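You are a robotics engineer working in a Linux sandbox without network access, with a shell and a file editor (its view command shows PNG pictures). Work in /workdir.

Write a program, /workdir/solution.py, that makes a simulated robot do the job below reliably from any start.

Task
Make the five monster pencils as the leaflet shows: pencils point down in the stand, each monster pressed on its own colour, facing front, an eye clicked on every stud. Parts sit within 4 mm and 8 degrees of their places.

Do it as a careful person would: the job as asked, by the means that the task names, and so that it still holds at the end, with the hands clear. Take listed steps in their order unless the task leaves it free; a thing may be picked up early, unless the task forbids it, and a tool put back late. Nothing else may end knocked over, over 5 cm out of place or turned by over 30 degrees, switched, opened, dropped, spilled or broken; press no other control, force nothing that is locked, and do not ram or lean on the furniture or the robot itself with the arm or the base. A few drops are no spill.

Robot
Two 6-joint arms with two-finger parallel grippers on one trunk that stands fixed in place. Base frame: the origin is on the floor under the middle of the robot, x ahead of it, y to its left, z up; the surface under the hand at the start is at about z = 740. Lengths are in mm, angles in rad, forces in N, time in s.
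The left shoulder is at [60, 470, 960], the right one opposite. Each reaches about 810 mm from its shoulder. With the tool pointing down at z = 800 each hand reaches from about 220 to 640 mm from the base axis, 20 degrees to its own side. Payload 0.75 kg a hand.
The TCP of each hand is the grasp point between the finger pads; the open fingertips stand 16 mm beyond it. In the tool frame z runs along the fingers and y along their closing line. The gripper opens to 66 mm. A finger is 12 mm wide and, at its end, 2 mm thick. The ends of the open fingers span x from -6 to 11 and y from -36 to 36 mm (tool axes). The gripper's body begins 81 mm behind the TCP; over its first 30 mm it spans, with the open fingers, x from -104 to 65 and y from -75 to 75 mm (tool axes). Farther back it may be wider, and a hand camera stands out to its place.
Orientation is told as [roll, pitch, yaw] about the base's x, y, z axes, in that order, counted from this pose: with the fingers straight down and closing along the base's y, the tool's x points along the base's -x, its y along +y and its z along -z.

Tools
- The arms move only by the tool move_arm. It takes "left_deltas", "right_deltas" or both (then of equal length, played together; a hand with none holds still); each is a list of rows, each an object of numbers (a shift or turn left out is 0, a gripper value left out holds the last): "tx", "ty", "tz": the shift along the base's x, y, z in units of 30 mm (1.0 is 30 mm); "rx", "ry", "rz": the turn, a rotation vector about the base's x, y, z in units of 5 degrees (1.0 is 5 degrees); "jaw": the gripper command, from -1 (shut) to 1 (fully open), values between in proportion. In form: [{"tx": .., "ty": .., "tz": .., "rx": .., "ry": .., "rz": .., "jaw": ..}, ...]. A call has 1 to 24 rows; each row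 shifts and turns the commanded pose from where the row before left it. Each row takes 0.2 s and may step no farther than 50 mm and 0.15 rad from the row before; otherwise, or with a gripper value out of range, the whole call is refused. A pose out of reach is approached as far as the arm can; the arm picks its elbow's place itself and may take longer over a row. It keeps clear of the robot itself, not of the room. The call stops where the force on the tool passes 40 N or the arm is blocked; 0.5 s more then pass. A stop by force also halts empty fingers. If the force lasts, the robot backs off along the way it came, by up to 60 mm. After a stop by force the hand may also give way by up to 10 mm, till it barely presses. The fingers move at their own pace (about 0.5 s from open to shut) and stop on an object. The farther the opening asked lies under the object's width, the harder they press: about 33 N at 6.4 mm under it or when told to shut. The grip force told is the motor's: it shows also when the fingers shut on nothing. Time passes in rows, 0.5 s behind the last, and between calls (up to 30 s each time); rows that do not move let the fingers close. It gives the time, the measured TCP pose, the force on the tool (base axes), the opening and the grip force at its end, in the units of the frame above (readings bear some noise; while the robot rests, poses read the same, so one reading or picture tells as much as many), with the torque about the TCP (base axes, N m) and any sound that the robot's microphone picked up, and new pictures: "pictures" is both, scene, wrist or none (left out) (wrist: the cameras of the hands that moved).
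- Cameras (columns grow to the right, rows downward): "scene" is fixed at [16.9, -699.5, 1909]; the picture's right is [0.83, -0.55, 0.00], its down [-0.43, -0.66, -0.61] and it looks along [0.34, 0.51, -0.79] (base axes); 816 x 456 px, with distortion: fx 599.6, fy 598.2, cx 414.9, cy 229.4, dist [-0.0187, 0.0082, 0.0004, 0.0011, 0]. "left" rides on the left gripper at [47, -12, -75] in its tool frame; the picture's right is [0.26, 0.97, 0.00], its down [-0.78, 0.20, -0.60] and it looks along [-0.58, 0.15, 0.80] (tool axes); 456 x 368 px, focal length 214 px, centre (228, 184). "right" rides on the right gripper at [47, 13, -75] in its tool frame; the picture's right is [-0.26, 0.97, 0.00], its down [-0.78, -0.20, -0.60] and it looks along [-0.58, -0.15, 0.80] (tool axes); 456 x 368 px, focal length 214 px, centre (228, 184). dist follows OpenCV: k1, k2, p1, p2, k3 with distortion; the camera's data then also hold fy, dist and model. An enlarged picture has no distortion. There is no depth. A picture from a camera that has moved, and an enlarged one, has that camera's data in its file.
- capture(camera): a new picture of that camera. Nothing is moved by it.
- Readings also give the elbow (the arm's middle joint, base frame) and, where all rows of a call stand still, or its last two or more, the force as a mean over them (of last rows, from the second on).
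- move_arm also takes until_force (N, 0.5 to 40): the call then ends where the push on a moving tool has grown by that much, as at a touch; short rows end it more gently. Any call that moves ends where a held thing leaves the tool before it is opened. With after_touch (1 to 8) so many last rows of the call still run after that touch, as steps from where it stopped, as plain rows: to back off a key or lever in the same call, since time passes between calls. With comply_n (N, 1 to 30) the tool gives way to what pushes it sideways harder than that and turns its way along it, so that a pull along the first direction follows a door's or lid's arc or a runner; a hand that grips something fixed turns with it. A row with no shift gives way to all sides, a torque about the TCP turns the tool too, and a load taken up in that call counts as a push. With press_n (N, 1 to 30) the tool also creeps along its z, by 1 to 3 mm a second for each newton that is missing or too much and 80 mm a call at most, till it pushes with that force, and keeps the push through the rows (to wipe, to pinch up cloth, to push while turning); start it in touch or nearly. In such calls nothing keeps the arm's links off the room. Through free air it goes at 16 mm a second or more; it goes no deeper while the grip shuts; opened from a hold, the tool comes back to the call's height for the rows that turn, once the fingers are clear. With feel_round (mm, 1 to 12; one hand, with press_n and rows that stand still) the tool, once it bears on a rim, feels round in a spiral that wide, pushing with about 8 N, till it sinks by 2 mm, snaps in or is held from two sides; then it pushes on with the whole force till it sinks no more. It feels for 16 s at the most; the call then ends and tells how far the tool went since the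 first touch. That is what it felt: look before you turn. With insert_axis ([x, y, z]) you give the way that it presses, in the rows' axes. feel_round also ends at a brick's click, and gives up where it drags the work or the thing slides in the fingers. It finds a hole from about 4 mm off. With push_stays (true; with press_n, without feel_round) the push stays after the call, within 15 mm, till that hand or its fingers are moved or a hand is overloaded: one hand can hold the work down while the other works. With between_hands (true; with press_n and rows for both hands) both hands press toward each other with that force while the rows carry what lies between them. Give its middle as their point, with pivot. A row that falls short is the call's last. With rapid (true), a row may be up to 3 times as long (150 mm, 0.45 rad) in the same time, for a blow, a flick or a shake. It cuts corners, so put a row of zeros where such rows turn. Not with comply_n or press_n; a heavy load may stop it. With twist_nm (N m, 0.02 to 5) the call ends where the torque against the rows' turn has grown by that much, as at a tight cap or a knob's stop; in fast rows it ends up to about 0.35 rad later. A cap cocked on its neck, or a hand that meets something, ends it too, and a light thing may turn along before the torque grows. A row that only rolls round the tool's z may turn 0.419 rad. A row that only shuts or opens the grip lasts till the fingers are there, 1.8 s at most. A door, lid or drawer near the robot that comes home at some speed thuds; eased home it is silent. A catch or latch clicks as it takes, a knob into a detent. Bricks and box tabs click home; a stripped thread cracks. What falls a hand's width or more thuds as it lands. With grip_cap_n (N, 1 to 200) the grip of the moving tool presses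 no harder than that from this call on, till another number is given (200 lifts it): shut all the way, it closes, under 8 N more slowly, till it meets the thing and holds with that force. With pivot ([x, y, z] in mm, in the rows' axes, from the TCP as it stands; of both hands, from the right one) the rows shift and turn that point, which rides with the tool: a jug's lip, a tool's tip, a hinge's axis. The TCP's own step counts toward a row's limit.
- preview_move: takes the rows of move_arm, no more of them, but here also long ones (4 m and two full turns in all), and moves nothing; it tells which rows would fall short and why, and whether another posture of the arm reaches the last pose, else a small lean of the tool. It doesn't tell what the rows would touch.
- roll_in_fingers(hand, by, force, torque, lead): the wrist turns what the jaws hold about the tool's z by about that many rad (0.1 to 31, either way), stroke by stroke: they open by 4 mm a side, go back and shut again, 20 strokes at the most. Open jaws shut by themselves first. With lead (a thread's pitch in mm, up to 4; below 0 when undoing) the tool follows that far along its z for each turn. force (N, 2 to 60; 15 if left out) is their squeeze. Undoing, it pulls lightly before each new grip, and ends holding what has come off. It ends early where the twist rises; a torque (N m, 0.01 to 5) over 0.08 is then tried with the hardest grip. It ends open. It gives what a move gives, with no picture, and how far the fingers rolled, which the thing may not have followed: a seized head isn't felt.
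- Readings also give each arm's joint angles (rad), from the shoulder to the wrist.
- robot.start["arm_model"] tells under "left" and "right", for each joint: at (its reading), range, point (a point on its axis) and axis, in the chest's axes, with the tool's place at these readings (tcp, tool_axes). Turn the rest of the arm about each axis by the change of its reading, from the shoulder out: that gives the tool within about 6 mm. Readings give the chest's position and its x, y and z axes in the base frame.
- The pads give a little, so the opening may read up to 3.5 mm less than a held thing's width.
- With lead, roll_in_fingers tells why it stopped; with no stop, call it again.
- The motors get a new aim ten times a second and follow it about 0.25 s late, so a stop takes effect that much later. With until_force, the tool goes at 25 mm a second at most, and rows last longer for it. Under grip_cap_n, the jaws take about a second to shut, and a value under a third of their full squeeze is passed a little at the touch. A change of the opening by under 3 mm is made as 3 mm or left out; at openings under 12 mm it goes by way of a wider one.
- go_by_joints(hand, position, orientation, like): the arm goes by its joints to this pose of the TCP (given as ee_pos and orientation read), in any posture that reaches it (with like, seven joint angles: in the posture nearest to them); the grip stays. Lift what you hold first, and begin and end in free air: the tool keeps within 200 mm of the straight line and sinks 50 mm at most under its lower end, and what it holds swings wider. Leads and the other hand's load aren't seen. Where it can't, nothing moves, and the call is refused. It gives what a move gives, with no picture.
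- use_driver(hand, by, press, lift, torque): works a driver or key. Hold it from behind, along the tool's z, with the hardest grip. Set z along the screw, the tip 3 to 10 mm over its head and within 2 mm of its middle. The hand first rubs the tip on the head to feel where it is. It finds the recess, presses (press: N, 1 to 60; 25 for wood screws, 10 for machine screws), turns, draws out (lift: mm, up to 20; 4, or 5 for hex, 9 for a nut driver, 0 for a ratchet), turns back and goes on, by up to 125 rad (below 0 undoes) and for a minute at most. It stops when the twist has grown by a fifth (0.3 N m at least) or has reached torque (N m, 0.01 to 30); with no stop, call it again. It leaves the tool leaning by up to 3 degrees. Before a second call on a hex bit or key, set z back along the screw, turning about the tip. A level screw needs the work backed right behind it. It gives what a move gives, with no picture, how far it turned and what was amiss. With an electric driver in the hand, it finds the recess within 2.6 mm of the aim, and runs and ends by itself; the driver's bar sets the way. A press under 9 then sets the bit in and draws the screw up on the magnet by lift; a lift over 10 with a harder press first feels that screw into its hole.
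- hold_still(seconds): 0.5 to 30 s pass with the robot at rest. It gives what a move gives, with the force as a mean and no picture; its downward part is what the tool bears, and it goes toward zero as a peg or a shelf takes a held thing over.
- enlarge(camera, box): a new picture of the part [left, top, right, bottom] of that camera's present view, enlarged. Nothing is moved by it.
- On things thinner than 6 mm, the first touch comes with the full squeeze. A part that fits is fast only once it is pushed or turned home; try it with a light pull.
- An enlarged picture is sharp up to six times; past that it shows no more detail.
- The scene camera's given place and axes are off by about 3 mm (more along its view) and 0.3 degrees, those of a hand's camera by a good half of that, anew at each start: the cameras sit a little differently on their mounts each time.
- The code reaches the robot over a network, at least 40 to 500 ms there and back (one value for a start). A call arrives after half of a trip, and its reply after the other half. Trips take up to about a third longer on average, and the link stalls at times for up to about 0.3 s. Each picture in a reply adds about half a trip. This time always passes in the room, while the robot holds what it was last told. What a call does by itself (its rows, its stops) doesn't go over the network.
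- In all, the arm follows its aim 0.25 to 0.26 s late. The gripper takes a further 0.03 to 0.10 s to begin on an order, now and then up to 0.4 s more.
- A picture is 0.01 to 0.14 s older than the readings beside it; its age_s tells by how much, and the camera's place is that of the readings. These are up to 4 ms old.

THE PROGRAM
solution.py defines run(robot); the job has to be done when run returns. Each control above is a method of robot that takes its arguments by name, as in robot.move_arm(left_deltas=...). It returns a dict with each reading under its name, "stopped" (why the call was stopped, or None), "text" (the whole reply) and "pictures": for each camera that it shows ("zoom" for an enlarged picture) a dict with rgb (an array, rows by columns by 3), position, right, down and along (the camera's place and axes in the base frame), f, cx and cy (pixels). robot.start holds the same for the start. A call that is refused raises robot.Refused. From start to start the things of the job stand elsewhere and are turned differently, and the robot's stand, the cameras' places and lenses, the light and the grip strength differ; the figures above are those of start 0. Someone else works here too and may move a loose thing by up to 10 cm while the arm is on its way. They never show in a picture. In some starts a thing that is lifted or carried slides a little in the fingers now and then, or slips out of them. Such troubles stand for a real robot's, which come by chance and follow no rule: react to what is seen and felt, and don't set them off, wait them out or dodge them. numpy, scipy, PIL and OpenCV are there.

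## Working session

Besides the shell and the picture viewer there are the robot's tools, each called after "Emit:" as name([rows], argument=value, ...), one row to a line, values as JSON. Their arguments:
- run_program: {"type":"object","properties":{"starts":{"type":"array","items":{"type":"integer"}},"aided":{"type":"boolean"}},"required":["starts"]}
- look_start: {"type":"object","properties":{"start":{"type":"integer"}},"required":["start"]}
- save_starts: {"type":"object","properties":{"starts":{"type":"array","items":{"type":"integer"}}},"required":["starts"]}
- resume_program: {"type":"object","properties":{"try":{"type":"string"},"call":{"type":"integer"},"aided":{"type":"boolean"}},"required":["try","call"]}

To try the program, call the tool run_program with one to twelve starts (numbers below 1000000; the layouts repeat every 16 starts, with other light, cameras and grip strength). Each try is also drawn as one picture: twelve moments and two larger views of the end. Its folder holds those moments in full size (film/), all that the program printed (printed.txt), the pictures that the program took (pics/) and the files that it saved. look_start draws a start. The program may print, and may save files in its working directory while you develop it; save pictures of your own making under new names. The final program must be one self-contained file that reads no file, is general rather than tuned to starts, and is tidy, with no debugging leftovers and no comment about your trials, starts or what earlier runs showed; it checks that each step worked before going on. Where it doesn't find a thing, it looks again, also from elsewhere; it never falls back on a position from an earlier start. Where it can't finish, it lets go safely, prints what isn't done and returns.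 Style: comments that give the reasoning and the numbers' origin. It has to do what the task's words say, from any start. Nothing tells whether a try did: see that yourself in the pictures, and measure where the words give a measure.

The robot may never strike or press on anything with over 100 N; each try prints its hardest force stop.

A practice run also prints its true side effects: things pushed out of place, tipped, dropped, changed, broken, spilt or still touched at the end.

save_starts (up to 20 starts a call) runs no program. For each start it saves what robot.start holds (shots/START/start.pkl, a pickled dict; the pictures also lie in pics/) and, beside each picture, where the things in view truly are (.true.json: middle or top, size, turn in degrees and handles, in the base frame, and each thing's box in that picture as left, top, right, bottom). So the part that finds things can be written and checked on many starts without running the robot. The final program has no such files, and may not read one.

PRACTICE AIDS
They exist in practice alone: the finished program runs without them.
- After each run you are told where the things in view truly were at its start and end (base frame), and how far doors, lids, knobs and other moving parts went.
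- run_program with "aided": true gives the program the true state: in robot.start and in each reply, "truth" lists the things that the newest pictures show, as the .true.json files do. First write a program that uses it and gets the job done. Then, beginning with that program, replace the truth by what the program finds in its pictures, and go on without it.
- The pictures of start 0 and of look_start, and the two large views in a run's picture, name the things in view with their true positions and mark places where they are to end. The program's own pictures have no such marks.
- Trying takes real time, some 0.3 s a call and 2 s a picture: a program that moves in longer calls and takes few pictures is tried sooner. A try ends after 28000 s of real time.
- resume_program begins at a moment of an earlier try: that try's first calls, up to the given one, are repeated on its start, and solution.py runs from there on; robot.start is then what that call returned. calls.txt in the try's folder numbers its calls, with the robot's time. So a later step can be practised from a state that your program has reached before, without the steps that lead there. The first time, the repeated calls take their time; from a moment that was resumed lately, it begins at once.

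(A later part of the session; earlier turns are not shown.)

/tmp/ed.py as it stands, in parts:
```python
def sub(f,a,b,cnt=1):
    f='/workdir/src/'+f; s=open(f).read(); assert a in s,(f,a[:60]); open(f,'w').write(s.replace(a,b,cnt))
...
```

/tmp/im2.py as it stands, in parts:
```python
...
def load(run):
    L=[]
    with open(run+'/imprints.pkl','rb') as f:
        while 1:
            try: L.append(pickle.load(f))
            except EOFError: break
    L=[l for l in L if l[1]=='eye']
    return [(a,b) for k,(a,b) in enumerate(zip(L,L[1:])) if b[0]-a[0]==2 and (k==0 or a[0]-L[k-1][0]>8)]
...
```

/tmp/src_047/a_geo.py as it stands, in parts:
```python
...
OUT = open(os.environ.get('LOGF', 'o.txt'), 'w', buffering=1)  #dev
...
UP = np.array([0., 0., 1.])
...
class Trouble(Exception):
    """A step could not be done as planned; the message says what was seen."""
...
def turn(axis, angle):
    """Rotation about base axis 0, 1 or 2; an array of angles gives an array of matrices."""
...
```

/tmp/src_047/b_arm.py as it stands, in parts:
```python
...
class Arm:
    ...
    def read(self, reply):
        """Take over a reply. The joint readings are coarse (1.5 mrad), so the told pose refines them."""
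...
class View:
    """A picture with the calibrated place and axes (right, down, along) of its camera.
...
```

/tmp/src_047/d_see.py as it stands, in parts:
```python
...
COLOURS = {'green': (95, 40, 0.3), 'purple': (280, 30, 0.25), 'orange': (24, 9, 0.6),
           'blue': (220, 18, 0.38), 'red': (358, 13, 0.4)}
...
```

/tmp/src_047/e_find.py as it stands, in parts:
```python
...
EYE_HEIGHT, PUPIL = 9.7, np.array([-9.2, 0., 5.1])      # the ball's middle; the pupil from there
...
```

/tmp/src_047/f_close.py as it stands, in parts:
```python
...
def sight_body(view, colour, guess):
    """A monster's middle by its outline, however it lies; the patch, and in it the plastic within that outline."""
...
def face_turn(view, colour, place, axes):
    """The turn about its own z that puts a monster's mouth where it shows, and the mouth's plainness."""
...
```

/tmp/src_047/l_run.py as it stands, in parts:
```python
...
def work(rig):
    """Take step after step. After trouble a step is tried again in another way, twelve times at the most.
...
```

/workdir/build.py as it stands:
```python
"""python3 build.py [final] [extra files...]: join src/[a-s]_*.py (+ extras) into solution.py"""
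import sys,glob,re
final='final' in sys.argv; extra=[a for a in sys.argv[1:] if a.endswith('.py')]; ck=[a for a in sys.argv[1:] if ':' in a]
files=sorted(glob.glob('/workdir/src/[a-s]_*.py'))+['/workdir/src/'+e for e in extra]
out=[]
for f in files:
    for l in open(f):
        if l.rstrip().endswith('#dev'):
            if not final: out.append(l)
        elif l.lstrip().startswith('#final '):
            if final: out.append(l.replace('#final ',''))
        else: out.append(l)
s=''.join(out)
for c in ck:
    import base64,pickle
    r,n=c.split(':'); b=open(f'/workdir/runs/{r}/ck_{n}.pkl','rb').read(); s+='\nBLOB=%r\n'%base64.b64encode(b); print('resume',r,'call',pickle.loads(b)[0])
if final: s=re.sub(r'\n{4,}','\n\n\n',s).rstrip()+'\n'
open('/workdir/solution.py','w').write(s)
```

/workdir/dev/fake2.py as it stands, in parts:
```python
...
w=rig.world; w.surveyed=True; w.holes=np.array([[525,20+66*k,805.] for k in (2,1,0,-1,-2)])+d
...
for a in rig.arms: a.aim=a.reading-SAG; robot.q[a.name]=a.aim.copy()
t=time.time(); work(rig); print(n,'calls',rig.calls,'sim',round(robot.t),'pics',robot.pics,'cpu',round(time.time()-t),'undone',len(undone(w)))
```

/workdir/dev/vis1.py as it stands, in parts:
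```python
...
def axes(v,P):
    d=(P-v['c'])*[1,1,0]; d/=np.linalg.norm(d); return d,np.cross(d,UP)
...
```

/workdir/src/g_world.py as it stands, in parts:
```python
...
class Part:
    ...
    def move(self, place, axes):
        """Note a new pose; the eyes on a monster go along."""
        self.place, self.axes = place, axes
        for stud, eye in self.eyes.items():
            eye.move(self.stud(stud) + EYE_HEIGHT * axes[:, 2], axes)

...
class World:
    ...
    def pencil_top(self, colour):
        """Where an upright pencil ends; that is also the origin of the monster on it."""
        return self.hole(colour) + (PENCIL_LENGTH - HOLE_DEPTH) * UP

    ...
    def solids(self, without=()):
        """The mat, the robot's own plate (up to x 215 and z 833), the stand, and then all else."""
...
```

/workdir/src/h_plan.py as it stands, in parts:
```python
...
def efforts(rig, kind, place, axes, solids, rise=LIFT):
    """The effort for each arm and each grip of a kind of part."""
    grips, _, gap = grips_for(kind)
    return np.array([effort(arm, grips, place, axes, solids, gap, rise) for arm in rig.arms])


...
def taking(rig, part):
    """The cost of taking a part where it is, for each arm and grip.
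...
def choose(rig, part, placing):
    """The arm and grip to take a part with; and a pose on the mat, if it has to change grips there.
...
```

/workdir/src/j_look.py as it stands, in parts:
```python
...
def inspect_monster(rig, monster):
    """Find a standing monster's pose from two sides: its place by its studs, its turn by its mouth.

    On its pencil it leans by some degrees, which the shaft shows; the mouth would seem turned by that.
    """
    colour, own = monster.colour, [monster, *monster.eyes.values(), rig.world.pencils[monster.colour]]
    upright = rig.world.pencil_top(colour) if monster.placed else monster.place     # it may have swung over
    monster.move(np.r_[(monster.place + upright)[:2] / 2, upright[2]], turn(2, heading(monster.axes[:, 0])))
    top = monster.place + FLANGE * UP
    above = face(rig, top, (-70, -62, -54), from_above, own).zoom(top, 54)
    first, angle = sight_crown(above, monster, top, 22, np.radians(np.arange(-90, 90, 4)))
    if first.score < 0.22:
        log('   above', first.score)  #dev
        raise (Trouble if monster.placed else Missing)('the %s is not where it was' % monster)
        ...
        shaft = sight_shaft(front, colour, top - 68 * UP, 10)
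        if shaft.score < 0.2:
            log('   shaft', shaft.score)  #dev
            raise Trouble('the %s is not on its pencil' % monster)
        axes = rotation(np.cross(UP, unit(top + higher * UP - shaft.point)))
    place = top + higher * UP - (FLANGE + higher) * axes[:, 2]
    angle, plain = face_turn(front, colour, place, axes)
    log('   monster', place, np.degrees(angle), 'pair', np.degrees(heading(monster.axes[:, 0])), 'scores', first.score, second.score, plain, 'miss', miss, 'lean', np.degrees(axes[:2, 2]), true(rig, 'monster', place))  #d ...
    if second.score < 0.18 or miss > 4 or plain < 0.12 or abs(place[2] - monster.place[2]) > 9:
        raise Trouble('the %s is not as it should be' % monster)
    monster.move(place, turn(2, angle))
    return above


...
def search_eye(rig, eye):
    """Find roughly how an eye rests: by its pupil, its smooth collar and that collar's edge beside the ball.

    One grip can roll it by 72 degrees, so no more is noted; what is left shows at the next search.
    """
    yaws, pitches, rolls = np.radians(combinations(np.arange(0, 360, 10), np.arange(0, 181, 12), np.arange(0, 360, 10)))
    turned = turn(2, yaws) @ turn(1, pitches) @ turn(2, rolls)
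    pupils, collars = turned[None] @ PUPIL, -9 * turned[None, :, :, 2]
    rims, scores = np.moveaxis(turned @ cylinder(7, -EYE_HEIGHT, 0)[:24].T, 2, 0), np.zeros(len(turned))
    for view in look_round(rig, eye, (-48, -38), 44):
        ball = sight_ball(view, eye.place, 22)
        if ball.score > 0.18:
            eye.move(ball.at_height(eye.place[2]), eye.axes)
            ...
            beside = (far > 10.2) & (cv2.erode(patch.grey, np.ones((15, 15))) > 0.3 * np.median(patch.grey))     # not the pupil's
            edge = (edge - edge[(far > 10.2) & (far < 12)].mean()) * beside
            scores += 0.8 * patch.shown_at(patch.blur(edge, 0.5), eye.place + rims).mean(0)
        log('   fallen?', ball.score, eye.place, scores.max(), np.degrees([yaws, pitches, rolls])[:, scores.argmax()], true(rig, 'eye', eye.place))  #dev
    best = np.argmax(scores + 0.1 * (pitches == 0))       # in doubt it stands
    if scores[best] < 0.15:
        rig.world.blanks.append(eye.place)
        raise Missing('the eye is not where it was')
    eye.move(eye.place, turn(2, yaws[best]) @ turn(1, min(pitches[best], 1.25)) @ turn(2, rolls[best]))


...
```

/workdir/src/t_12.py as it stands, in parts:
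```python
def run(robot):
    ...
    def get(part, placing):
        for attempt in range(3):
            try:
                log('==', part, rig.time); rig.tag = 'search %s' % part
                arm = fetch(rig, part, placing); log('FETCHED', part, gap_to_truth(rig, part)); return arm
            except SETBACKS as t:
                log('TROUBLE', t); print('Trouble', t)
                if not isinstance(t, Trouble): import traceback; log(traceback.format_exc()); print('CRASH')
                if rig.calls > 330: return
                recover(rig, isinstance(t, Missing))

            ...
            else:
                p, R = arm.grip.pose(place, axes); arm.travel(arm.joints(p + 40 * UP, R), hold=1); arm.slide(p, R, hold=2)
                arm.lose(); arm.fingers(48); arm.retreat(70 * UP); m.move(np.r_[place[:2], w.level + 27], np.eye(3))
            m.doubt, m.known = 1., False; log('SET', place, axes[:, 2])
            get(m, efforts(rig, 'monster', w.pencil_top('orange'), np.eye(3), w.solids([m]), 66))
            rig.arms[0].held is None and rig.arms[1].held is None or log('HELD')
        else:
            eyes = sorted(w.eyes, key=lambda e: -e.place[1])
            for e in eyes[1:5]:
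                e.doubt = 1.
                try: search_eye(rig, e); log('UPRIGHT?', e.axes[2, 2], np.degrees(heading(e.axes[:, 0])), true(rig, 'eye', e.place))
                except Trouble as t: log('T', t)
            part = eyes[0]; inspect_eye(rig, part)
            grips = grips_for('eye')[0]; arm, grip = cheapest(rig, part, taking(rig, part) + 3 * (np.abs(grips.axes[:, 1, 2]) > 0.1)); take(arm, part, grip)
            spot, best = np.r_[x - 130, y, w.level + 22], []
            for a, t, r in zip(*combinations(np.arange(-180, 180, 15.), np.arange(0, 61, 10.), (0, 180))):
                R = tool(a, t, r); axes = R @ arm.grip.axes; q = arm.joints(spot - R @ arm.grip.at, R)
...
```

```bash
cd /workdir; cat > /tmp/e9.py <<'E'
exec(open('/workdir/dev/ed.py').read())
sub('j_look.py','''    if second.score < 0.18 or miss > 4 or plain < 0.12 or abs(place[2] - monster.place[2]) > 9:
        raise Trouble('the %s is not as it should be' % monster)
    monster.move(place, turn(2, angle))
''','''    from_behind = plain < 0.12 and monster.doubt > 0.4 and not monster.placed and monster.axes[0, 0] > 0.64
    if second.score < 0.18 or miss > 4 or plain < 0.12 and not from_behind or abs(place[2] - monster.place[2]) > 9:
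        raise Trouble('the %s is not as it should be' % monster)
    monster.move(place, turn(2, np.pi) @ monster.axes if from_behind else turn(2, angle))
''')
sub('j_look.py','''    On its pencil it leans by some degrees, which the shaft shows; the mouth would seem turned by that.
''','''    On its pencil it leans by some degrees, which the shaft shows; the mouth would seem turned by that.
    One on the mat that shows no mouth toward the robot is seen from behind.
''')
sub('j_look.py','''turn(1, min(pitches[best], 1.25)) @ turn(2, rolls[best]))''','''turn(1, min(pitches[best], 1.25)))''')
sub('j_look.py','''    One grip can roll it by 72 degrees, so no more is noted; what is left shows at the next search.
''','''    Only its tilt matters for standing it up. One grip can undo 72 degrees of that, so no more is
    noted; what is left shows at the next search.
''')
E
python3 /tmp/e9.py; cat > /tmp/pl2.py <<'E'
import sys; sys.argv=['x','8']; src=open('/workdir/dev/fake2.py').read(); exec(src[:src.index('t=time.time(); work(rig)')]); OUT=sys.stdout
log=lambda *a: None
for c in COLOURS:
    w.pencils[c].move(w.pencil_top(c)-87.5*UP,np.eye(3)); w.pencils[c].placed=True
    w.monsters[c].move(w.pencil_top(c),np.eye(3))
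e=w.eyes[0]; x,y=w.holes[2][:2]
pl=efforts(rig,'eye',w.pencil_top('orange')+32*UP,np.eye(3),w.solids([e,w.monsters['orange']]),32)
print(x,y,pl.min())
for yaw,roll in (200,250),(200,0),(0,0),(90,0),(270,0):
    e.move(np.array([x-130,y,w.level+EYE_HEIGHT]),turn(2,np.radians(yaw))@turn(1,1.25)@turn(2,np.radians(roll))); t=time.time()
    try: r=choose(rig,e,pl)[2][0]
    except Trouble as tr: r=tr
    print(yaw,roll,taking(rig,e).min(),r,round(time.time()-t,1),flush=True)
E
python3 build.py; timeout 60 python3 /tmp/pl2.py; ls -d runs/048*; for d in runs/048*; do grep -h CASE $d/o.txt; done; grep -h -A12 "search white eye\|== white eye" runs/048*/o.txt | head -40
```

```text
525.0 20.0 0.11742056206854586
200 250 7.292363467291862 [360.  180.  758.7] 1.0
200 0 0.44002632430825583 [380.   60.  758.7] 1.0
0 0 inf no hand can bring the white eye to its place 0.8
90 0 0.4079470958789776 [360.  180.  758.7] 1.0
270 0 0.43642879213936725 [360.  100.  758.7] 1.0
runs/048_start259
runs/048_start261
runs/048_start262
runs/048_start264
CASE B
CASE D
CASE C
CASE A
== white eye 556.4
  face right [340.  123.  757.2] 1.31
  travel right [338.4  78.7 841.5] 0 room 46.08
  face left [340.  123.  757.2] 0.84
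  travel right [ 308.1 -406.6 1049.2] 0 room 73.79
  travel left [286.8 134.4 822.1] 0 room 36.38
  face left [340.  123.  757.2] 0.91
  travel left [376.5 163.3 822.1] 0 room 22.74
   fallen? 0.55 [337.8 101.1 757.2] 0.37 [130. 168. 200.] ([343.0, 99.0, 758.0], -63.0, 153)
   fallen? 1.06 [338.5 101.1 757.2] 0.58 [200. 156. 250.] ([343.0, 99.0, 758.0], -63.0, 153)
   fallen? 0.94 [335.3 100.5 757.2] 0.72 [200. 156. 250.] ([343.0, 99.0, 758.0], -63.0, 153)
  choose inf inf None
TROUBLE no hand can bring the white eye to its place
--
== white eye 677.1
  choose inf inf None
TROUBLE no hand can bring the white eye to its place
  travel right [ 308.1 -406.6 1049.2] 0 room 168.64
  travel left [350. 500. 980.] 0 room 173.66
  travel left [350. 370. 980.] 0 room 173.66
  travel left [410. 305. 980.] 0 room 160.84
  travel left [330. 130. 980.] 0 room 158.15
  travel left [350. 175. 980.] 0 room 163.15
  travel left [290. 240. 980.] 0 room 136.12
  travel left [410. 305. 980.] 0 room 144.87
  travel left [ 308.1  406.6 1049.2] 0 room 174.22
  travel right [ 350. -400.  980.] 0 room 173.66
--
== white eye 783.2
  choose inf inf None
TROUBLE no hand can bring the white eye to its place
  travel right [ 308.1 -406.6 1049.2] 0 room 169.64
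  travel left [350. 500. 980.] 0 room 173.66
  travel left [350. 370. 980.] 0 room 173.66
  travel left [410. 305. 980.] 0 room 160.84
  travel left [330. 130. 980.] 0 room 158.15
  travel left [350. 175. 980.] 0 room 162.94
  travel left [290. 240. 980.] 0 room 136.12
  travel left [410. 305. 980.] 0 room 145.21
  travel left [ 308.1  406.6 1049.2] 0 room 174.74
```

```bash
cd /workdir; sed -i 's/for yaw,roll in .*/for yaw,pitch in (0,72),(0,54),(0,38),(30,72),(30,38),(60,72),(60,38),(-30,38):/; s/turn(1,1.25)@turn(2,np.radians(roll))/turn(1,np.radians(pitch))/; s/print(yaw,roll/print(yaw,pitch/' /tmp/pl2.py; timeout 60 python3 /tmp/pl2.py
```

```text
525.0 20.0 0.11742056206854586
0 72 inf no hand can bring the white eye to its place 0.8
0 54 0.9634491600030215 [360.  180.  758.7] 0.9
0 38 0.4112239181684364 [360.  180.  758.7] 0.9
30 72 inf no hand can bring the white eye to its place 0.8
30 38 0.6868778581829095 [360.  180.  758.7] 1.0
60 72 0.49683204220505467 [360.  180.  758.7] 0.9
60 38 0.291293023163601 [360.  140.  758.7] 1.9
-30 38 0.3368474038950532 [360.  180.  758.7] 0.9
```

```bash
cd /workdir; cat > /tmp/e10.py <<'E'
exec(open('/workdir/dev/ed.py').read())
sub('j_look.py','''    eye.move(eye.place, turn(2, yaws[best]) @ turn(1, min(pitches[best], 1.25)))''','''    most = np.radians(54 if np.cos(yaws[best]) > 0.55 else 72)
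    eye.move(eye.place, turn(2, yaws[best]) @ turn(1, min(pitches[best], most)))''')
sub('j_look.py','''    Only its tilt matters for standing it up. One grip can undo 72 degrees of that, so no more is
    noted; what is left shows at the next search.
''','''    Only its tilt matters for standing it up. One grip can undo 72 degrees of that, or 54 where the
    hand has to come from the far side. No more is noted; what is left shows at the next search.
''')
E
python3 /tmp/e10.py; python3 build.py final; python3 /tmp/lint.py; cp solution.py /tmp/final_049.py; cp -r src /tmp/src_049
python3 - <<'E'
s=open('/workdir/src/t_12.py').read()
s=s.replace("for e in eyes[1:5]:","for e in eyes[1:1]:").replace("rig.calls > 330","rig.calls > 260")
open('/workdir/src/t_12.py','w').write(s)
E
python3 build.py t_12.py; tail -3 solution.py; wc -l runs/048*/calls.txt
```

```text
unused top run
            get(part, efforts(rig, 'eye', w.pencil_top('orange') + 32 * UP, np.eye(3), w.solids([part]), 32))
    except Exception:
        import traceback; log(traceback.format_exc()); print('CRASH')
  295 runs/048_start259/calls.txt
  326 runs/048_start261/calls.txt
  275 runs/048_start262/calls.txt
   96 runs/048_start264/calls.txt
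  992 total
```

Emit:
run_program(starts=[259,262], aided=true)

```text
start 259: the program ran to its end; ended at 1290 s after 512 calls; force stops 0; side effects: mp monster green is still touched; picture: runs/049_start259/film.png
truly, at the start (base frame, mm): class pencil middle [457.0, 347.0, 767.0], turned -90.0 degrees; class pencil middle [457.0, 233.0, 767.0], turned -90.0 degrees; class pencil middle [457.0, 385.0, 767.0], turned -90.0 degrees; class pencil middle [457.0, 309.0, 767.0], turned -90.0 degrees; class pencil middle [457.0, 271.0, 767.0], turned -90.0 degrees; knitted monster middle [480.0, -242.0, 792.0], turned -81.0 degrees; snap-on eye middle [394.0, -118.0, 758.0], turned -151.0 degrees; knitted monster middle [565.0, -205.0, 792.0], turned -90.0 degrees; snap-on eye middle [382.0, -172.0, 758.0], turned -107.0 degrees; snap-on eye middle [382.0, -223.0, 758.0], turned -126.0 degrees; knitted monster middle [480.0, -317.0, 792.0], turned -93.0 degrees; snap-on eye middle [382.0, -276.0, 758.0], turned -97.0 degrees; snap-on eye middle [327.0, -145.0, 758.0], turned -126.0 degrees; knitted monster middle [565.0, -355.0, 792.0], turned -104.0 degrees; snap-on eye middle [327.0, -199.0, 758.0], turned -50.0 degrees; knitted monster middle [565.0, -280.0, 792.0], turned -85.0 degrees
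truly, at the end (base frame, mm): class pencil middle [458.0, 347.0, 767.0], turned -90.0 degrees; class pencil middle [458.0, 233.0, 767.0], turned -90.0 degrees; class pencil middle [458.0, 385.0, 767.0], turned -90.0 degrees; class pencil middle [458.0, 309.0, 767.0], turned -90.0 degrees; class pencil middle [458.0, 271.0, 767.0], turned -90.0 degrees; knitted monster middle [330.0, 181.0, 827.0], turned 32.0 degrees; snap-on eye middle [394.0, -118.0, 758.0], turned -152.0 degrees; knitted monster middle [565.0, -205.0, 792.0], turned -90.0 degrees; snap-on eye middle [382.0, -172.0, 758.0], turned -107.0 degrees; snap-on eye middle [382.0, -223.0, 758.0], turned -126.0 degrees; knitted monster middle [480.0, -317.0, 792.0], turned -93.0 degrees; snap-on eye middle [382.0, -276.0, 758.0], turned -97.0 degrees; snap-on eye middle [327.0, -145.0, 758.0], turned -126.0 degrees; knitted monster middle [565.0, -355.0, 792.0], turned -104.0 degrees; knitted monster middle [565.0, -280.0, 792.0], turned -85.0 degrees; snap-on eye middle [327.0, -302.0, 758.0], turned -95.0 degrees

start 262: the program ran to its end; ended at 646 s after 213 calls; force stops 0; side effects: none; picture: runs/049_start262/film.png
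truly, at the start (base frame, mm): class pencil middle [457.0, 447.0, 767.0], turned -90.0 degrees; class pencil middle [457.0, 333.0, 767.0], turned -90.0 degrees; class pencil middle [457.0, 485.0, 767.0], turned -90.0 degrees; class pencil middle [457.0, 409.0, 767.0], turned -90.0 degrees; class pencil middle [457.0, 371.0, 767.0], turned -90.0 degrees; knitted monster middle [480.0, -142.0, 792.0], turned -81.0 degrees; snap-on eye middle [382.0, -20.0, 758.0], turned -65.0 degrees; knitted monster middle [565.0, -105.0, 792.0], turned -90.0 degrees; snap-on eye middle [371.0, -70.0, 758.0], turned 173.0 degrees; snap-on eye middle [382.0, -123.0, 758.0], turned -126.0 degrees; knitted monster middle [480.0, -217.0, 792.0], turned -93.0 degrees; snap-on eye middle [382.0, -176.0, 758.0], turned -97.0 degrees; snap-on eye middle [327.0, -45.0, 758.0], turned -126.0 degrees; knitted monster middle [565.0, -255.0, 792.0], turned -104.0 degrees; snap-on eye middle [327.0, -99.0, 758.0], turned -50.0 degrees; knitted monster middle [565.0, -180.0, 792.0], turned -85.0 degrees
truly, at the end (base frame, mm): class pencil middle [457.0, 447.0, 767.0], turned -90.0 degrees; class pencil middle [457.0, 333.0, 767.0], turned -90.0 degrees; class pencil middle [457.0, 485.0, 767.0], turned -90.0 degrees; class pencil middle [457.0, 409.0, 767.0], turned -90.0 degrees; class pencil middle [457.0, 371.0, 767.0], turned -90.0 degrees; knitted monster middle [480.0, -142.0, 792.0], turned -81.0 degrees; snap-on eye middle [345.0, 94.0, 759.0], turned -151.0 degrees; knitted monster middle [565.0, -105.0, 792.0], turned -90.0 degrees; snap-on eye middle [371.0, -70.0, 758.0], turned 173.0 degrees; snap-on eye middle [382.0, -123.0, 758.0], turned -126.0 degrees; knitted monster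 middle [480.0, -217.0, 792.0], turned -93.0 degrees; snap-on eye middle [382.0, -176.0, 758.0], turned -97.0 degrees; snap-on eye middle [327.0, -45.0, 758.0], turned -126.0 degrees; knitted monster middle [565.0, -255.0, 792.0], turned -104.0 degrees; snap-on eye middle [327.0, -99.0, 758.0], turned -50.0 degrees; knitted monster middle [565.0, -180.0, 792.0], turned -85.0 degrees
Trouble no hand can bring the white eye to its place
Trouble no hand can bring the white eye to its place
Trouble no hand can bring the white eye to its place
```

```bash
cd /workdir; cp /tmp/final_049.py solution.py; grep -v "travel\|  face \|found\|pencil\|    down\|   look\|eyes \[" runs/049_start259/o.txt | tail -n +1 | awk '/^SET/{p=1} p' | cut -c1-190 | head -60; echo ------; grep -v "travel\|  face \|found\|pencil\|    down\|   look" runs/049_start262/o.txt | tail -22 | cut -c1-220
```

```text
SET [329.  23. 776.] [0. 0. 1.]
== green monster 366.8
   fallen? [328.9  23.  768.4] 2.88 0.34 0.34 -56.69 ([329.0, 21.0, 776.0], 180.0, 1)
   faces [[ 155.5   25.8]
 [ -19.6   32.1]
 [-152.5   13.7]]
   monster [331.7  24.6 773.8] 20.09 pair -19.62 scores 0.81 0.43 0.04 miss 0.72 lean [0. 0.] ([329.0, 21.0, 776.0], 180.0, 1)
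  choose 2.72 inf (array([329., 183., 776.]), np.float64(90.0))
  grip green monster left az 90.0 tilt 34.0 slant 0.0 xz -0.56 cost 0.8
   twice [331.9  24.4 796.7] d [ 0.3 -0.2  0.9] miss 0.19 scores 0.49 0.46
   settle left 1 [-0.6  0.4 -1.3] [ 0.4  0.1 -0.3]
   settle left 6 [ 0.1 -0.6  0.5] [-0.   0.  -0.1]
   imprint [ 0.9 -1.5] 0.37 0.35
   readings say [-0.2 -0.  -0.2] picture [-1.   1.2 -0.7]
   gripped green monster 38.4 [-0.7  0.3 -0.1] [-0.9  0.3 -0.3] ('T', array([ 1.9,  3.4, -2.3]), -20, 4)
    draw [-2.4  1.8  0. ] -0.46 [ 0.5  0.7 -0.2] [ 0.8 -2.5 -5.1]
    draw [-0.   0.3  0. ] 3.76 [ 0.1 -0.1 -0.2] [ 3.8 -4.9 -4.9]
    draw [ 1.4 -1.2  0. ] 9.76 [-0.3 -0.3  0.1] [ 4.9 -6.  -6.1]
    draw [-0.9  0.4  0. ] 15.73 [-0.1  0.1  0.1] [ 1.7 -3.9 -6.4]
    draw [-0.5  0.4  0. ] 19.59 [-0.2  0.1  0.2] [ 2.8 -4.4 -5.2]
    draw [-0.7  0.8  0. ] 23.67 [-0.1  0.3  0.4] [ 0.8 -2.4 -6.4]
    draw [ 0.9 -0.7  0. ] 31.92 [-0.6 -0.1  0.5] [ 4.8 -4.  -4.7]
   lifted [ 0.3 -2.  48.9] ('T', array([ 1.2,  3.4, -2.4]), -20, 4)
   relaxed [329.9 184.6 779.4] 89.95 [-7.5  5.6  0.4] 38.4 ('T', array([ 0.9,  2.6, -1.6]), -19, 4)
   opened [ 0.5 -0.2  0.4] 56.4 ('T', array([-0.1,  3.6,  3.4]), -19, 1)
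    draw [-0.5  1.3  0. ] 1.81 [0.5 0.4 0.6] [ 2.1 -0.7 -6.3]
    draw [-0.3  0.   0. ] 7.82 [-0.  -0.1  0.3] [ 0.4 -2.2 -4.9]
    draw [-0.9 -0.4  0. ] 14.71 [-0.4 -0.5  0.4] [ 2.7 -2.  -5.4]
   fallen? [331.  182.7 767.8] 0.67 0.32 0.32 55.93 ([330.0, 181.0, 776.0], 109.0, 1)
   faces [[ 76.5  27.1]
 [-25.   33.6]
 [-93.9  26.8]]
   monster [330.9 183.7 774.7] 11.09 pair -25.0 scores 0.85 0.45 0.03 miss 0.73 lean [0. 0.] ([330.0, 181.0, 776.0], 109.0, 1)
  choose 2.67 inf (array([309., 183., 776.]), np.float64(-90.0))
  grip green monster left az -90.0 tilt 40.0 slant 0.0 xz -0.64 cost 0.67
   twice [329.3 182.6 797.2] d [-1.6 -1.1  0.6] miss 0.09 scores 0.4 0.39
   settle left 0 [ 1.1  1.2 -1.9] [-0.4  0.2 -0.3]
   settle left 1 [ 0.  -0.3 -0.2] [-0.1  0.   0.3]
   imprint [-0.3 -0.6] 0.64 0.64
   readings say [ 0.1 -0.2 -0.8] picture [-0.6 -0.1 -0.3]
   gripped green monster 40.6 [ 0.3 -0.2 -0.1] [ 0.4 -0.4 -0.9] ('T', array([-0.7,  1.6, -0.8]), 45, 1)
    draw [-0.9  1.9  0. ] 1.69 [ 0.7  0.2 -0.1] [ 3.7 -9.6 -6. ]
    draw [1.  0.5 0. ] 7.61 [ 0.1  0.2 -0.5] [ 4.3 -9.3 -5.7]
    draw [ 0.8 -0.3  0. ] 13.24 [-0.2 -0.  -0.4] [ 4.7 -8.8 -6.7]
    draw [ 0.2 -0.1  0. ] 19.53 [-0.1 -0.3 -0.2] [ 5.2 -9.5 -5.9]
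    draw [-0.5  0.4  0. ] 26.77 [ 0.  -0.2 -0.5] [ 5.  -8.4 -5.5]
   lifted [-1.4 -0.5 49.1] ('T', array([-1. ,  1.1, -0.6]), 45, 1)
   relaxed [308.7 184.5 778.6] -90.61 [-3.6  2.9  0. ] 40.6 ('T', array([ 0.7,  2.5, -0.4]), -315, 2)
   opened [ 0.9 -0.1  0.6] 58.5 ('T', array([1.7, 1.5, 2.6]), -315, 1)
    draw [-1.3  1.2  0. ] 2.15 [0.5 0.6 0.3] [-1.   0.1 -4.9]
    draw [-0.3  0.4  0. ] 8.01 [ 0.1 -0.2  0.6] [ 1.7 -1.4 -4.7]
    draw [-0.6  0.4  0. ] 13.82 [-0.2 -0.3  0.8] [-2.6  1.5 -5.1]
   fallen? [307.8 184.9 768.5] 1.4 0.36 0.36 -59.6 ([307.0, 183.0, 776.0], 224.0, 1)
   faces [[ 160.5   27. ]
 [  24.8   33.4]
 [-138.8   32.1]]
   monster [307.8 185.9 775.6] 25.04 pair 24.84 scores 0.8 0.44 0.03 miss 1.2 lean [0. 0.] ([307.0, 183.0, 776.0], 224.0, 1)
  choose 2.42 inf (array([329., 183., 776.]), np.float64(90.0))
  grip green monster left az 0.0 tilt 34.0 slant 0.0 xz -0.56 cost 0.5
   twice [309.1 184.3 797.6] d [ 1.4 -1.6 -0. ] miss 0.25 scores 0.59 0.71
------
   readings say [-0.8 -0.2 -0.2] picture [-0.4 -0.3 -0.3]
   gripped white eye 17.4 [ 0.6 -0.2  0.1] [ 0.2 -0.5 -0.2] ('T', array([-1.5,  1.4, -0.3]), 0, 0)
   lifted [-1.9 -2.1 43.4] ('T', array([-2.5,  1.4,  0. ]), 0, 1)
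   lag [  -3.8   21.5  -10.5  123.3  -26.5 -122.3] [10.6  8.8 12.8  4.1  3.5 27.5]
== white eye 312.6
   fallen? 0.57 [338.7  96.  757.7] 0.3 [220. 132. 260.] ([345.0, 94.0, 759.0], -61.0, 153)
   fallen? 1.02 [339.8  95.5 757.7] 0.4 [200. 144. 240.] ([345.0, 94.0, 759.0], -61.0, 153)
   fallen? 0.83 [336.7  94.9 757.7] 0.49 [200. 144. 240.] ([345.0, 94.0, 759.0], -61.0, 153)
  choose inf inf None
TROUBLE no hand can bring the white eye to its place
  stand [468. 123. 804.] 0.63
  eyes [([318.0, -104.0], 0.59), ([316.0, -147.0], 0.56), ([316.0, -201.0], 0.55), ([369.0, -61.0], 0.54), ([317.0, -40.0], 0.54), ([371.0, -175.0], 0.53), ([372.0, -118.0], 0.52), ([339.0, 96.0], 0.19)] (array([679. , 1
== white eye 434.0
  choose inf inf None
TROUBLE no hand can bring the white eye to its place
  stand [470. 123. 804.] 0.63
  eyes [([318.0, -104.0], 0.61), ([316.0, -201.0], 0.58), ([317.0, -40.0], 0.56), ([372.0, -175.0], 0.56), ([316.0, -147.0], 0.52), ([373.0, -119.0], 0.5), ([369.0, -61.0], 0.49), ([339.0, 96.0], 0.22)] (array([ 333. , -
== white eye 540.0
  choose inf inf None
TROUBLE no hand can bring the white eye to its place
  stand [470. 123. 804.] 0.63
  eyes [([318.0, -104.0], 0.59), ([316.0, -201.0], 0.58), ([371.0, -175.0], 0.56), ([317.0, -40.0], 0.55), ([316.0, -147.0], 0.55), ([373.0, -118.0], 0.54), ([369.0, -61.0], 0.5), ([340.0, 96.0], 0.22)] (array([370. , -8
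```

```bash
cd /workdir; cat /tmp/se.py | head -30; grep -n -A8 "def kept" src/*.py; grep -n -A32 "^def face_turn" src/f_close.py; grep -n -A22 "^def sight_body" src/f_close.py; grep "fallen?\|faces\|   monster \|FETCHED\|TROUBLE" runs/049_start259/o.txt | cut -c1-170
```

```text
exec(open('/workdir/dev/off.py').read()); import json,glob
def pv(run,n):
    j=json.load(open(f'/workdir/runs/{run}/pics/{n}_zoom.json')); rgb=cv2.imread(f'/workdir/runs/{run}/pics/{n}_zoom.png')[...,::-1]
    m=np.median(rgb.reshape(-1,3),0); v=View(dict(j,rgb=rgb),np.array(j['position']),np.array([j['right'],j['down'],j['along']]).T,m.mean()/m)
    r=v.rays([228,184]); v.guess=v.place+r*(760-v.place[2])/r[2]; return v
def trial(views):
    e=Part('eye','white',views[0].guess)
    def it(*a):
        for v in views: e.place=getattr(v,'guess',e.place); yield v
    globals()['look_round']=it
    class R: truth=None
    search_eye(R,e); return e
if __name__=='__main__':
  for ns in (1819,1826,1831),(1872,1879,1883),(1913,1916,1923),(1963,1970,1975):
    e=trial([pv('047_start1110',n) for n in ns]); print(ns,e.axes[:,2],e.fallen())
src/b_arm.py:506:    def kept(self, view):  #dev
src/b_arm.py-507-        self.nviews += 1; view.n = self.nviews; view.truth = self.truth; view.tag = self.tag; view.hands = [(a.pose(), a.gap) for a in self.arms]  #dev
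src/b_arm.py-508-        with open('views.pkl', 'ab') as f: pickle.dump({**view.__dict__, 'call': self.calls}, f)  #dev
src/b_arm.py-509-        return view  #dev
src/b_arm.py-510-
src/b_arm.py-511-
153:def face_turn(view, colour, place, axes):
154-    """The turn about its own z that puts a monster's mouth where it shows, and the mouth's plainness."""
155-    patch = Patch(view, place, 34)
156-    depth, bulge = (15.7, 0.004) if colour in TWO_EYED else (20.2, 0.02)      # of the face, before the middle
157-    y, z = np.meshgrid(np.arange(-13.5, 14, 0.5), np.arange(-6.5, 7, 0.5))
158-    if colour in DARK_MOUTHED:      # a smile of black thread, 15 wide, with less colour than the yarn round it
159-        chroma = patch.value * patch.saturation
160-        thread = ramp(patch.blur(chroma, 0.3) / (patch.blur(chroma, 2.5) + 3), 0.85, 0.35)
161-        mouth, rest = (np.abs(y) < 7.5) & (np.abs(z + 2 - 0.075 * y * y) < 0.7), 1
162-    else:                           # a white zigzag
163-        yarn = np.median(patch.value[(patch.tint(colour) > 0.5) | (norm(patch.at, axis=2) < 3)])
164-        thread = patch.blur(ramp(patch.saturation, 0.42, 0.22) * ramp(patch.value, 0.6 * yarn, 0.9 * yarn), 0.5)
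165-        mouth, rest = (np.abs(y) < 8.5) & (np.abs(z) < 3), 2
166-    body, found = patch.blur(patch.hued(colour), 1), [(0., 0.)]
167-    for angle, height in itertools.product(np.radians(np.arange(-180, 180, 2)), np.arange(-15, -5, 0.5)):
168-        turned = axes @ turn(2, angle)
169-        if turned[:, 0] @ patch.sight > 0.55:
170-            skin = place + np.stack([bulge * y * y - depth, y, z + height], -1) @ turned.T
171-            seen, around = (patch.shown_at(image, skin) for image in (thread, body))
172-            found.append(((seen[mouth].mean() - rest * seen[~mouth].mean()) * around[~mouth].mean(), angle))
173-    scores, angles = np.array(found).T
174-    off = wrap(angles - angles[scores.argmax()])
175-    weight = np.maximum(scores - 0.8 * scores.max(), 0) * (np.abs(off) < 0.3) + 1e-12
176-    return angles[scores.argmax()] + weight @ off / weight.sum(), scores.max()
177-
178-
139:def sight_body(view, colour, guess):
140-    """A monster's middle by its outline, however it lies; the patch, and in it the plastic within that outline."""
141-    patch = Patch(view, guess, 64, 0.5)
142-    tint = patch.tint(colour)
143-    rough = patch.peak(patch.ring(tint, 0, 22) - patch.ring(tint, 34, 46), 36)
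144-    yarn = (patch.blur(tint, 1) > 0.6) & (norm(patch.grid - rough.point, axis=2) < 35)
145-    outline = np.zeros(yarn.shape, np.uint8)
146-    if yarn.any():
147-        cv2.fillConvexPoly(outline, cv2.convexHull(cv2.findNonZero(yarn.astype(np.uint8))), 1)
148-        rough = rough._replace(point=patch.grid[outline > 0].mean(0))
149-    plastic = cv2.morphologyEx(pale(patch) * (1 - tint) * outline, cv2.MORPH_OPEN, np.ones((6, 6)))     # without the mouth
150-    return rough, patch, plastic
151-
152-
153-def face_turn(view, colour, place, axes):
154-    """The turn about its own z that puts a monster's mouth where it shows, and the mouth's plainness."""
155-    patch = Patch(view, place, 34)
156-    depth, bulge = (15.7, 0.004) if colour in TWO_EYED else (20.2, 0.02)      # of the face, before the middle
157-    y, z = np.meshgrid(np.arange(-13.5, 14, 0.5), np.arange(-6.5, 7, 0.5))
158-    if colour in DARK_MOUTHED:      # a smile of black thread, 15 wide, with less colour than the yarn round it
159-        chroma = patch.value * patch.saturation
160-        thread = ramp(patch.blur(chroma, 0.3) / (patch.blur(chroma, 2.5) + 3), 0.85, 0.35)
161-        mouth, rest = (np.abs(y) < 7.5) & (np.abs(z + 2 - 0.075 * y * y) < 0.7), 1
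   monster [ 481.8 -241.9  791.9] 10.14 pair 0.0 scores 0.73 0.55 0.55 miss 0.27 lean [0. 0.] ([480.0, -242.0, 792.0], 9.0, 0)
   fallen? [328.9  23.  768.4] 2.88 0.34 0.34 -56.69 ([329.0, 21.0, 776.0], 180.0, 1)
   faces [[ 155.5   25.8]
   monster [331.7  24.6 773.8] 20.09 pair -19.62 scores 0.81 0.43 0.04 miss 0.72 lean [0. 0.] ([329.0, 21.0, 776.0], 180.0, 1)
   fallen? [331.  182.7 767.8] 0.67 0.32 0.32 55.93 ([330.0, 181.0, 776.0], 109.0, 1)
   faces [[ 76.5  27.1]
   monster [330.9 183.7 774.7] 11.09 pair -25.0 scores 0.85 0.45 0.03 miss 0.73 lean [0. 0.] ([330.0, 181.0, 776.0], 109.0, 1)
   fallen? [307.8 184.9 768.5] 1.4 0.36 0.36 -59.6 ([307.0, 183.0, 776.0], 224.0, 1)
   faces [[ 160.5   27. ]
   monster [307.8 185.9 775.6] 25.04 pair 24.84 scores 0.8 0.44 0.03 miss 1.2 lean [0. 0.] ([307.0, 183.0, 776.0], 224.0, 1)
   fallen? [331.6 183.9 768.4] 1.33 0.33 0.33 0.77 ([331.0, 182.0, 776.0], 109.0, 1)
   faces [[ 79.4  33.2]
   monster [332.  183.5 774.6] -52.0 pair -30.63 scores 0.84 0.4 0.05 miss 0.07 lean [0. 0.] ([331.0, 182.0, 776.0], 109.0, 1)
   fallen? [311.3 183.2 768.4] 1.16 0.37 0.37 -38.78 ([311.0, 181.0, 776.0], 230.0, 1)
   faces [[  81.7   22.2]
   monster [311.3 183.4 775.6] 28.76 pair 18.55 scores 0.82 0.43 0.08 miss 0.91 lean [0. 0.] ([311.0, 181.0, 776.0], 230.0, 1)
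   fallen? [331.  183.3 768.4] 1.05 0.33 0.33 0.82 ([330.0, 182.0, 776.0], 122.0, 1)
   faces [[ 85.6  38.7]
   monster [327.5 185.1 775.5] 119.82 pair 85.56 scores 0.87 0.42 0.23 miss 2.31 lean [0. 0.] ([330.0, 182.0, 776.0], 122.0, 1)
FETCHED green monster ('T', array([-0.2,  2.1, -1.6]), -2, 1)
```

```bash
cd /workdir; python3 build.py; python3 - <<'E'
s=open('/tmp/pl2.py').read()
s=s.replace("for yaw,pitch in (0,72),(0,54),(0,38),(30,72),(30,38),(60,72),(60,38),(-30,38):","for yaw,pitch in (200,72),(200,54),(200,36):").replace("np.array([x-130,y,","np.array([337,95,")
open('/tmp/pl2.py','w').write(s)
E
timeout 40 python3 /tmp/pl2.py; cp solution.py /tmp/dev_049.py; cp /tmp/final_049.py solution.py
```

```text
525.0 20.0 0.11742056206854586
200 72 inf no hand can bring the white eye to its place 1.0
200 54 0.30715820305944674 [360.  180.  758.7] 1.1
200 36 0.19453899908864453 [360.  140.  758.7] 2.0
```

```bash
cd /workdir; cat > /tmp/sf.py <<'E'
import pickle,numpy as np
s=open('/tmp/final_049.py').read(); exec(s)
vs=[]
with open('/workdir/runs/049_start259/views.pkl','rb') as f:
    while True:
        try: vs.append(pickle.load(f))
        except EOFError: break
vs=[v for v in vs if v['tag'].startswith('search')]
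def mk(d):
    v=View.__new__(View); v.__dict__.update(d); return v
G=[((329,23),180),((331,183),109),((308,185),224),((331,183),109),((311,183),230),((331,183),122)]
print(len(vs),[v['call'] for v in vs])
per=7
from multiprocessing import Pool
def one(k):
    (x,y),t=G[k]; out=[]
    for d in vs[per*k:per*k+3]:
        v=mk(d); body,patch,_=sight_body(v,'green',np.array([x,y,776.]))
        out.append([np.round(np.array(face_turn(v,'green',body.point+h*UP,np.eye(3)))*[57.3,100]).astype(int).tolist() for h in (3,6,8,10)])
    return t,out
for t,out in Pool(6).map(one,range(6)):
    print(t)
    for o in out: print('   ',o)
E
timeout 70 python3 /tmp/sf.py
```

```text
42 [144, 150, 154, 157, 160, 165, 168, 211, 215, 221, 224, 228, 232, 234, 272, 276, 281, 284, 288, 292, 295, 338, 342, 346, 349, 355, 360, 363, 402, 406, 411, 414, 420, 426, 429, 469, 473, 478, 481, 487, 493, 495]
180
    [[156, 26], [158, 7], [110, 5], [168, 6]]
    [[-20, 32], [-2, 2], [-2, 2], [35, 4]]
    [[-152, 14], [-166, 6], [-115, 3], [-114, 3]]
109
    [[77, 31], [110, 57], [110, 57], [110, 57]]
    [[-27, 28], [-43, 4], [24, 4], [-10, 5]]
    [[-94, 26], [-77, 24], [-76, 14], [-76, 4]]
224
    [[162, 29], [85, 21], [76, 11], [76, 7]]
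    [[25, 33], [43, 21], [4, 3], [17, 3]]
    [[-139, 27], [-138, 67], [-138, 67], [-138, 67]]
109
    [[82, 38], [109, 64], [109, 64], [109, 64]]
    [[-32, 34], [-41, 3], [6, 2], [-4, 2]]
    [[-98, 23], [-80, 19], [-76, 9], [-121, 4]]
230
    [[158, 23], [76, 9], [76, 9], [133, 4]]
    [[21, 30], [42, 28], [44, 6], [10, 2]]
    [[-136, 23], [-132, 67], [-132, 67], [-132, 67]]
122
    [[86, 39], [122, 60], [122, 60], [122, 60]]
    [[-29, 30], [-42, 16], [-44, 13], [6, 3]]
    [[-79, 25], [-79, 15], [-78, 7], [-76, 10]]
```

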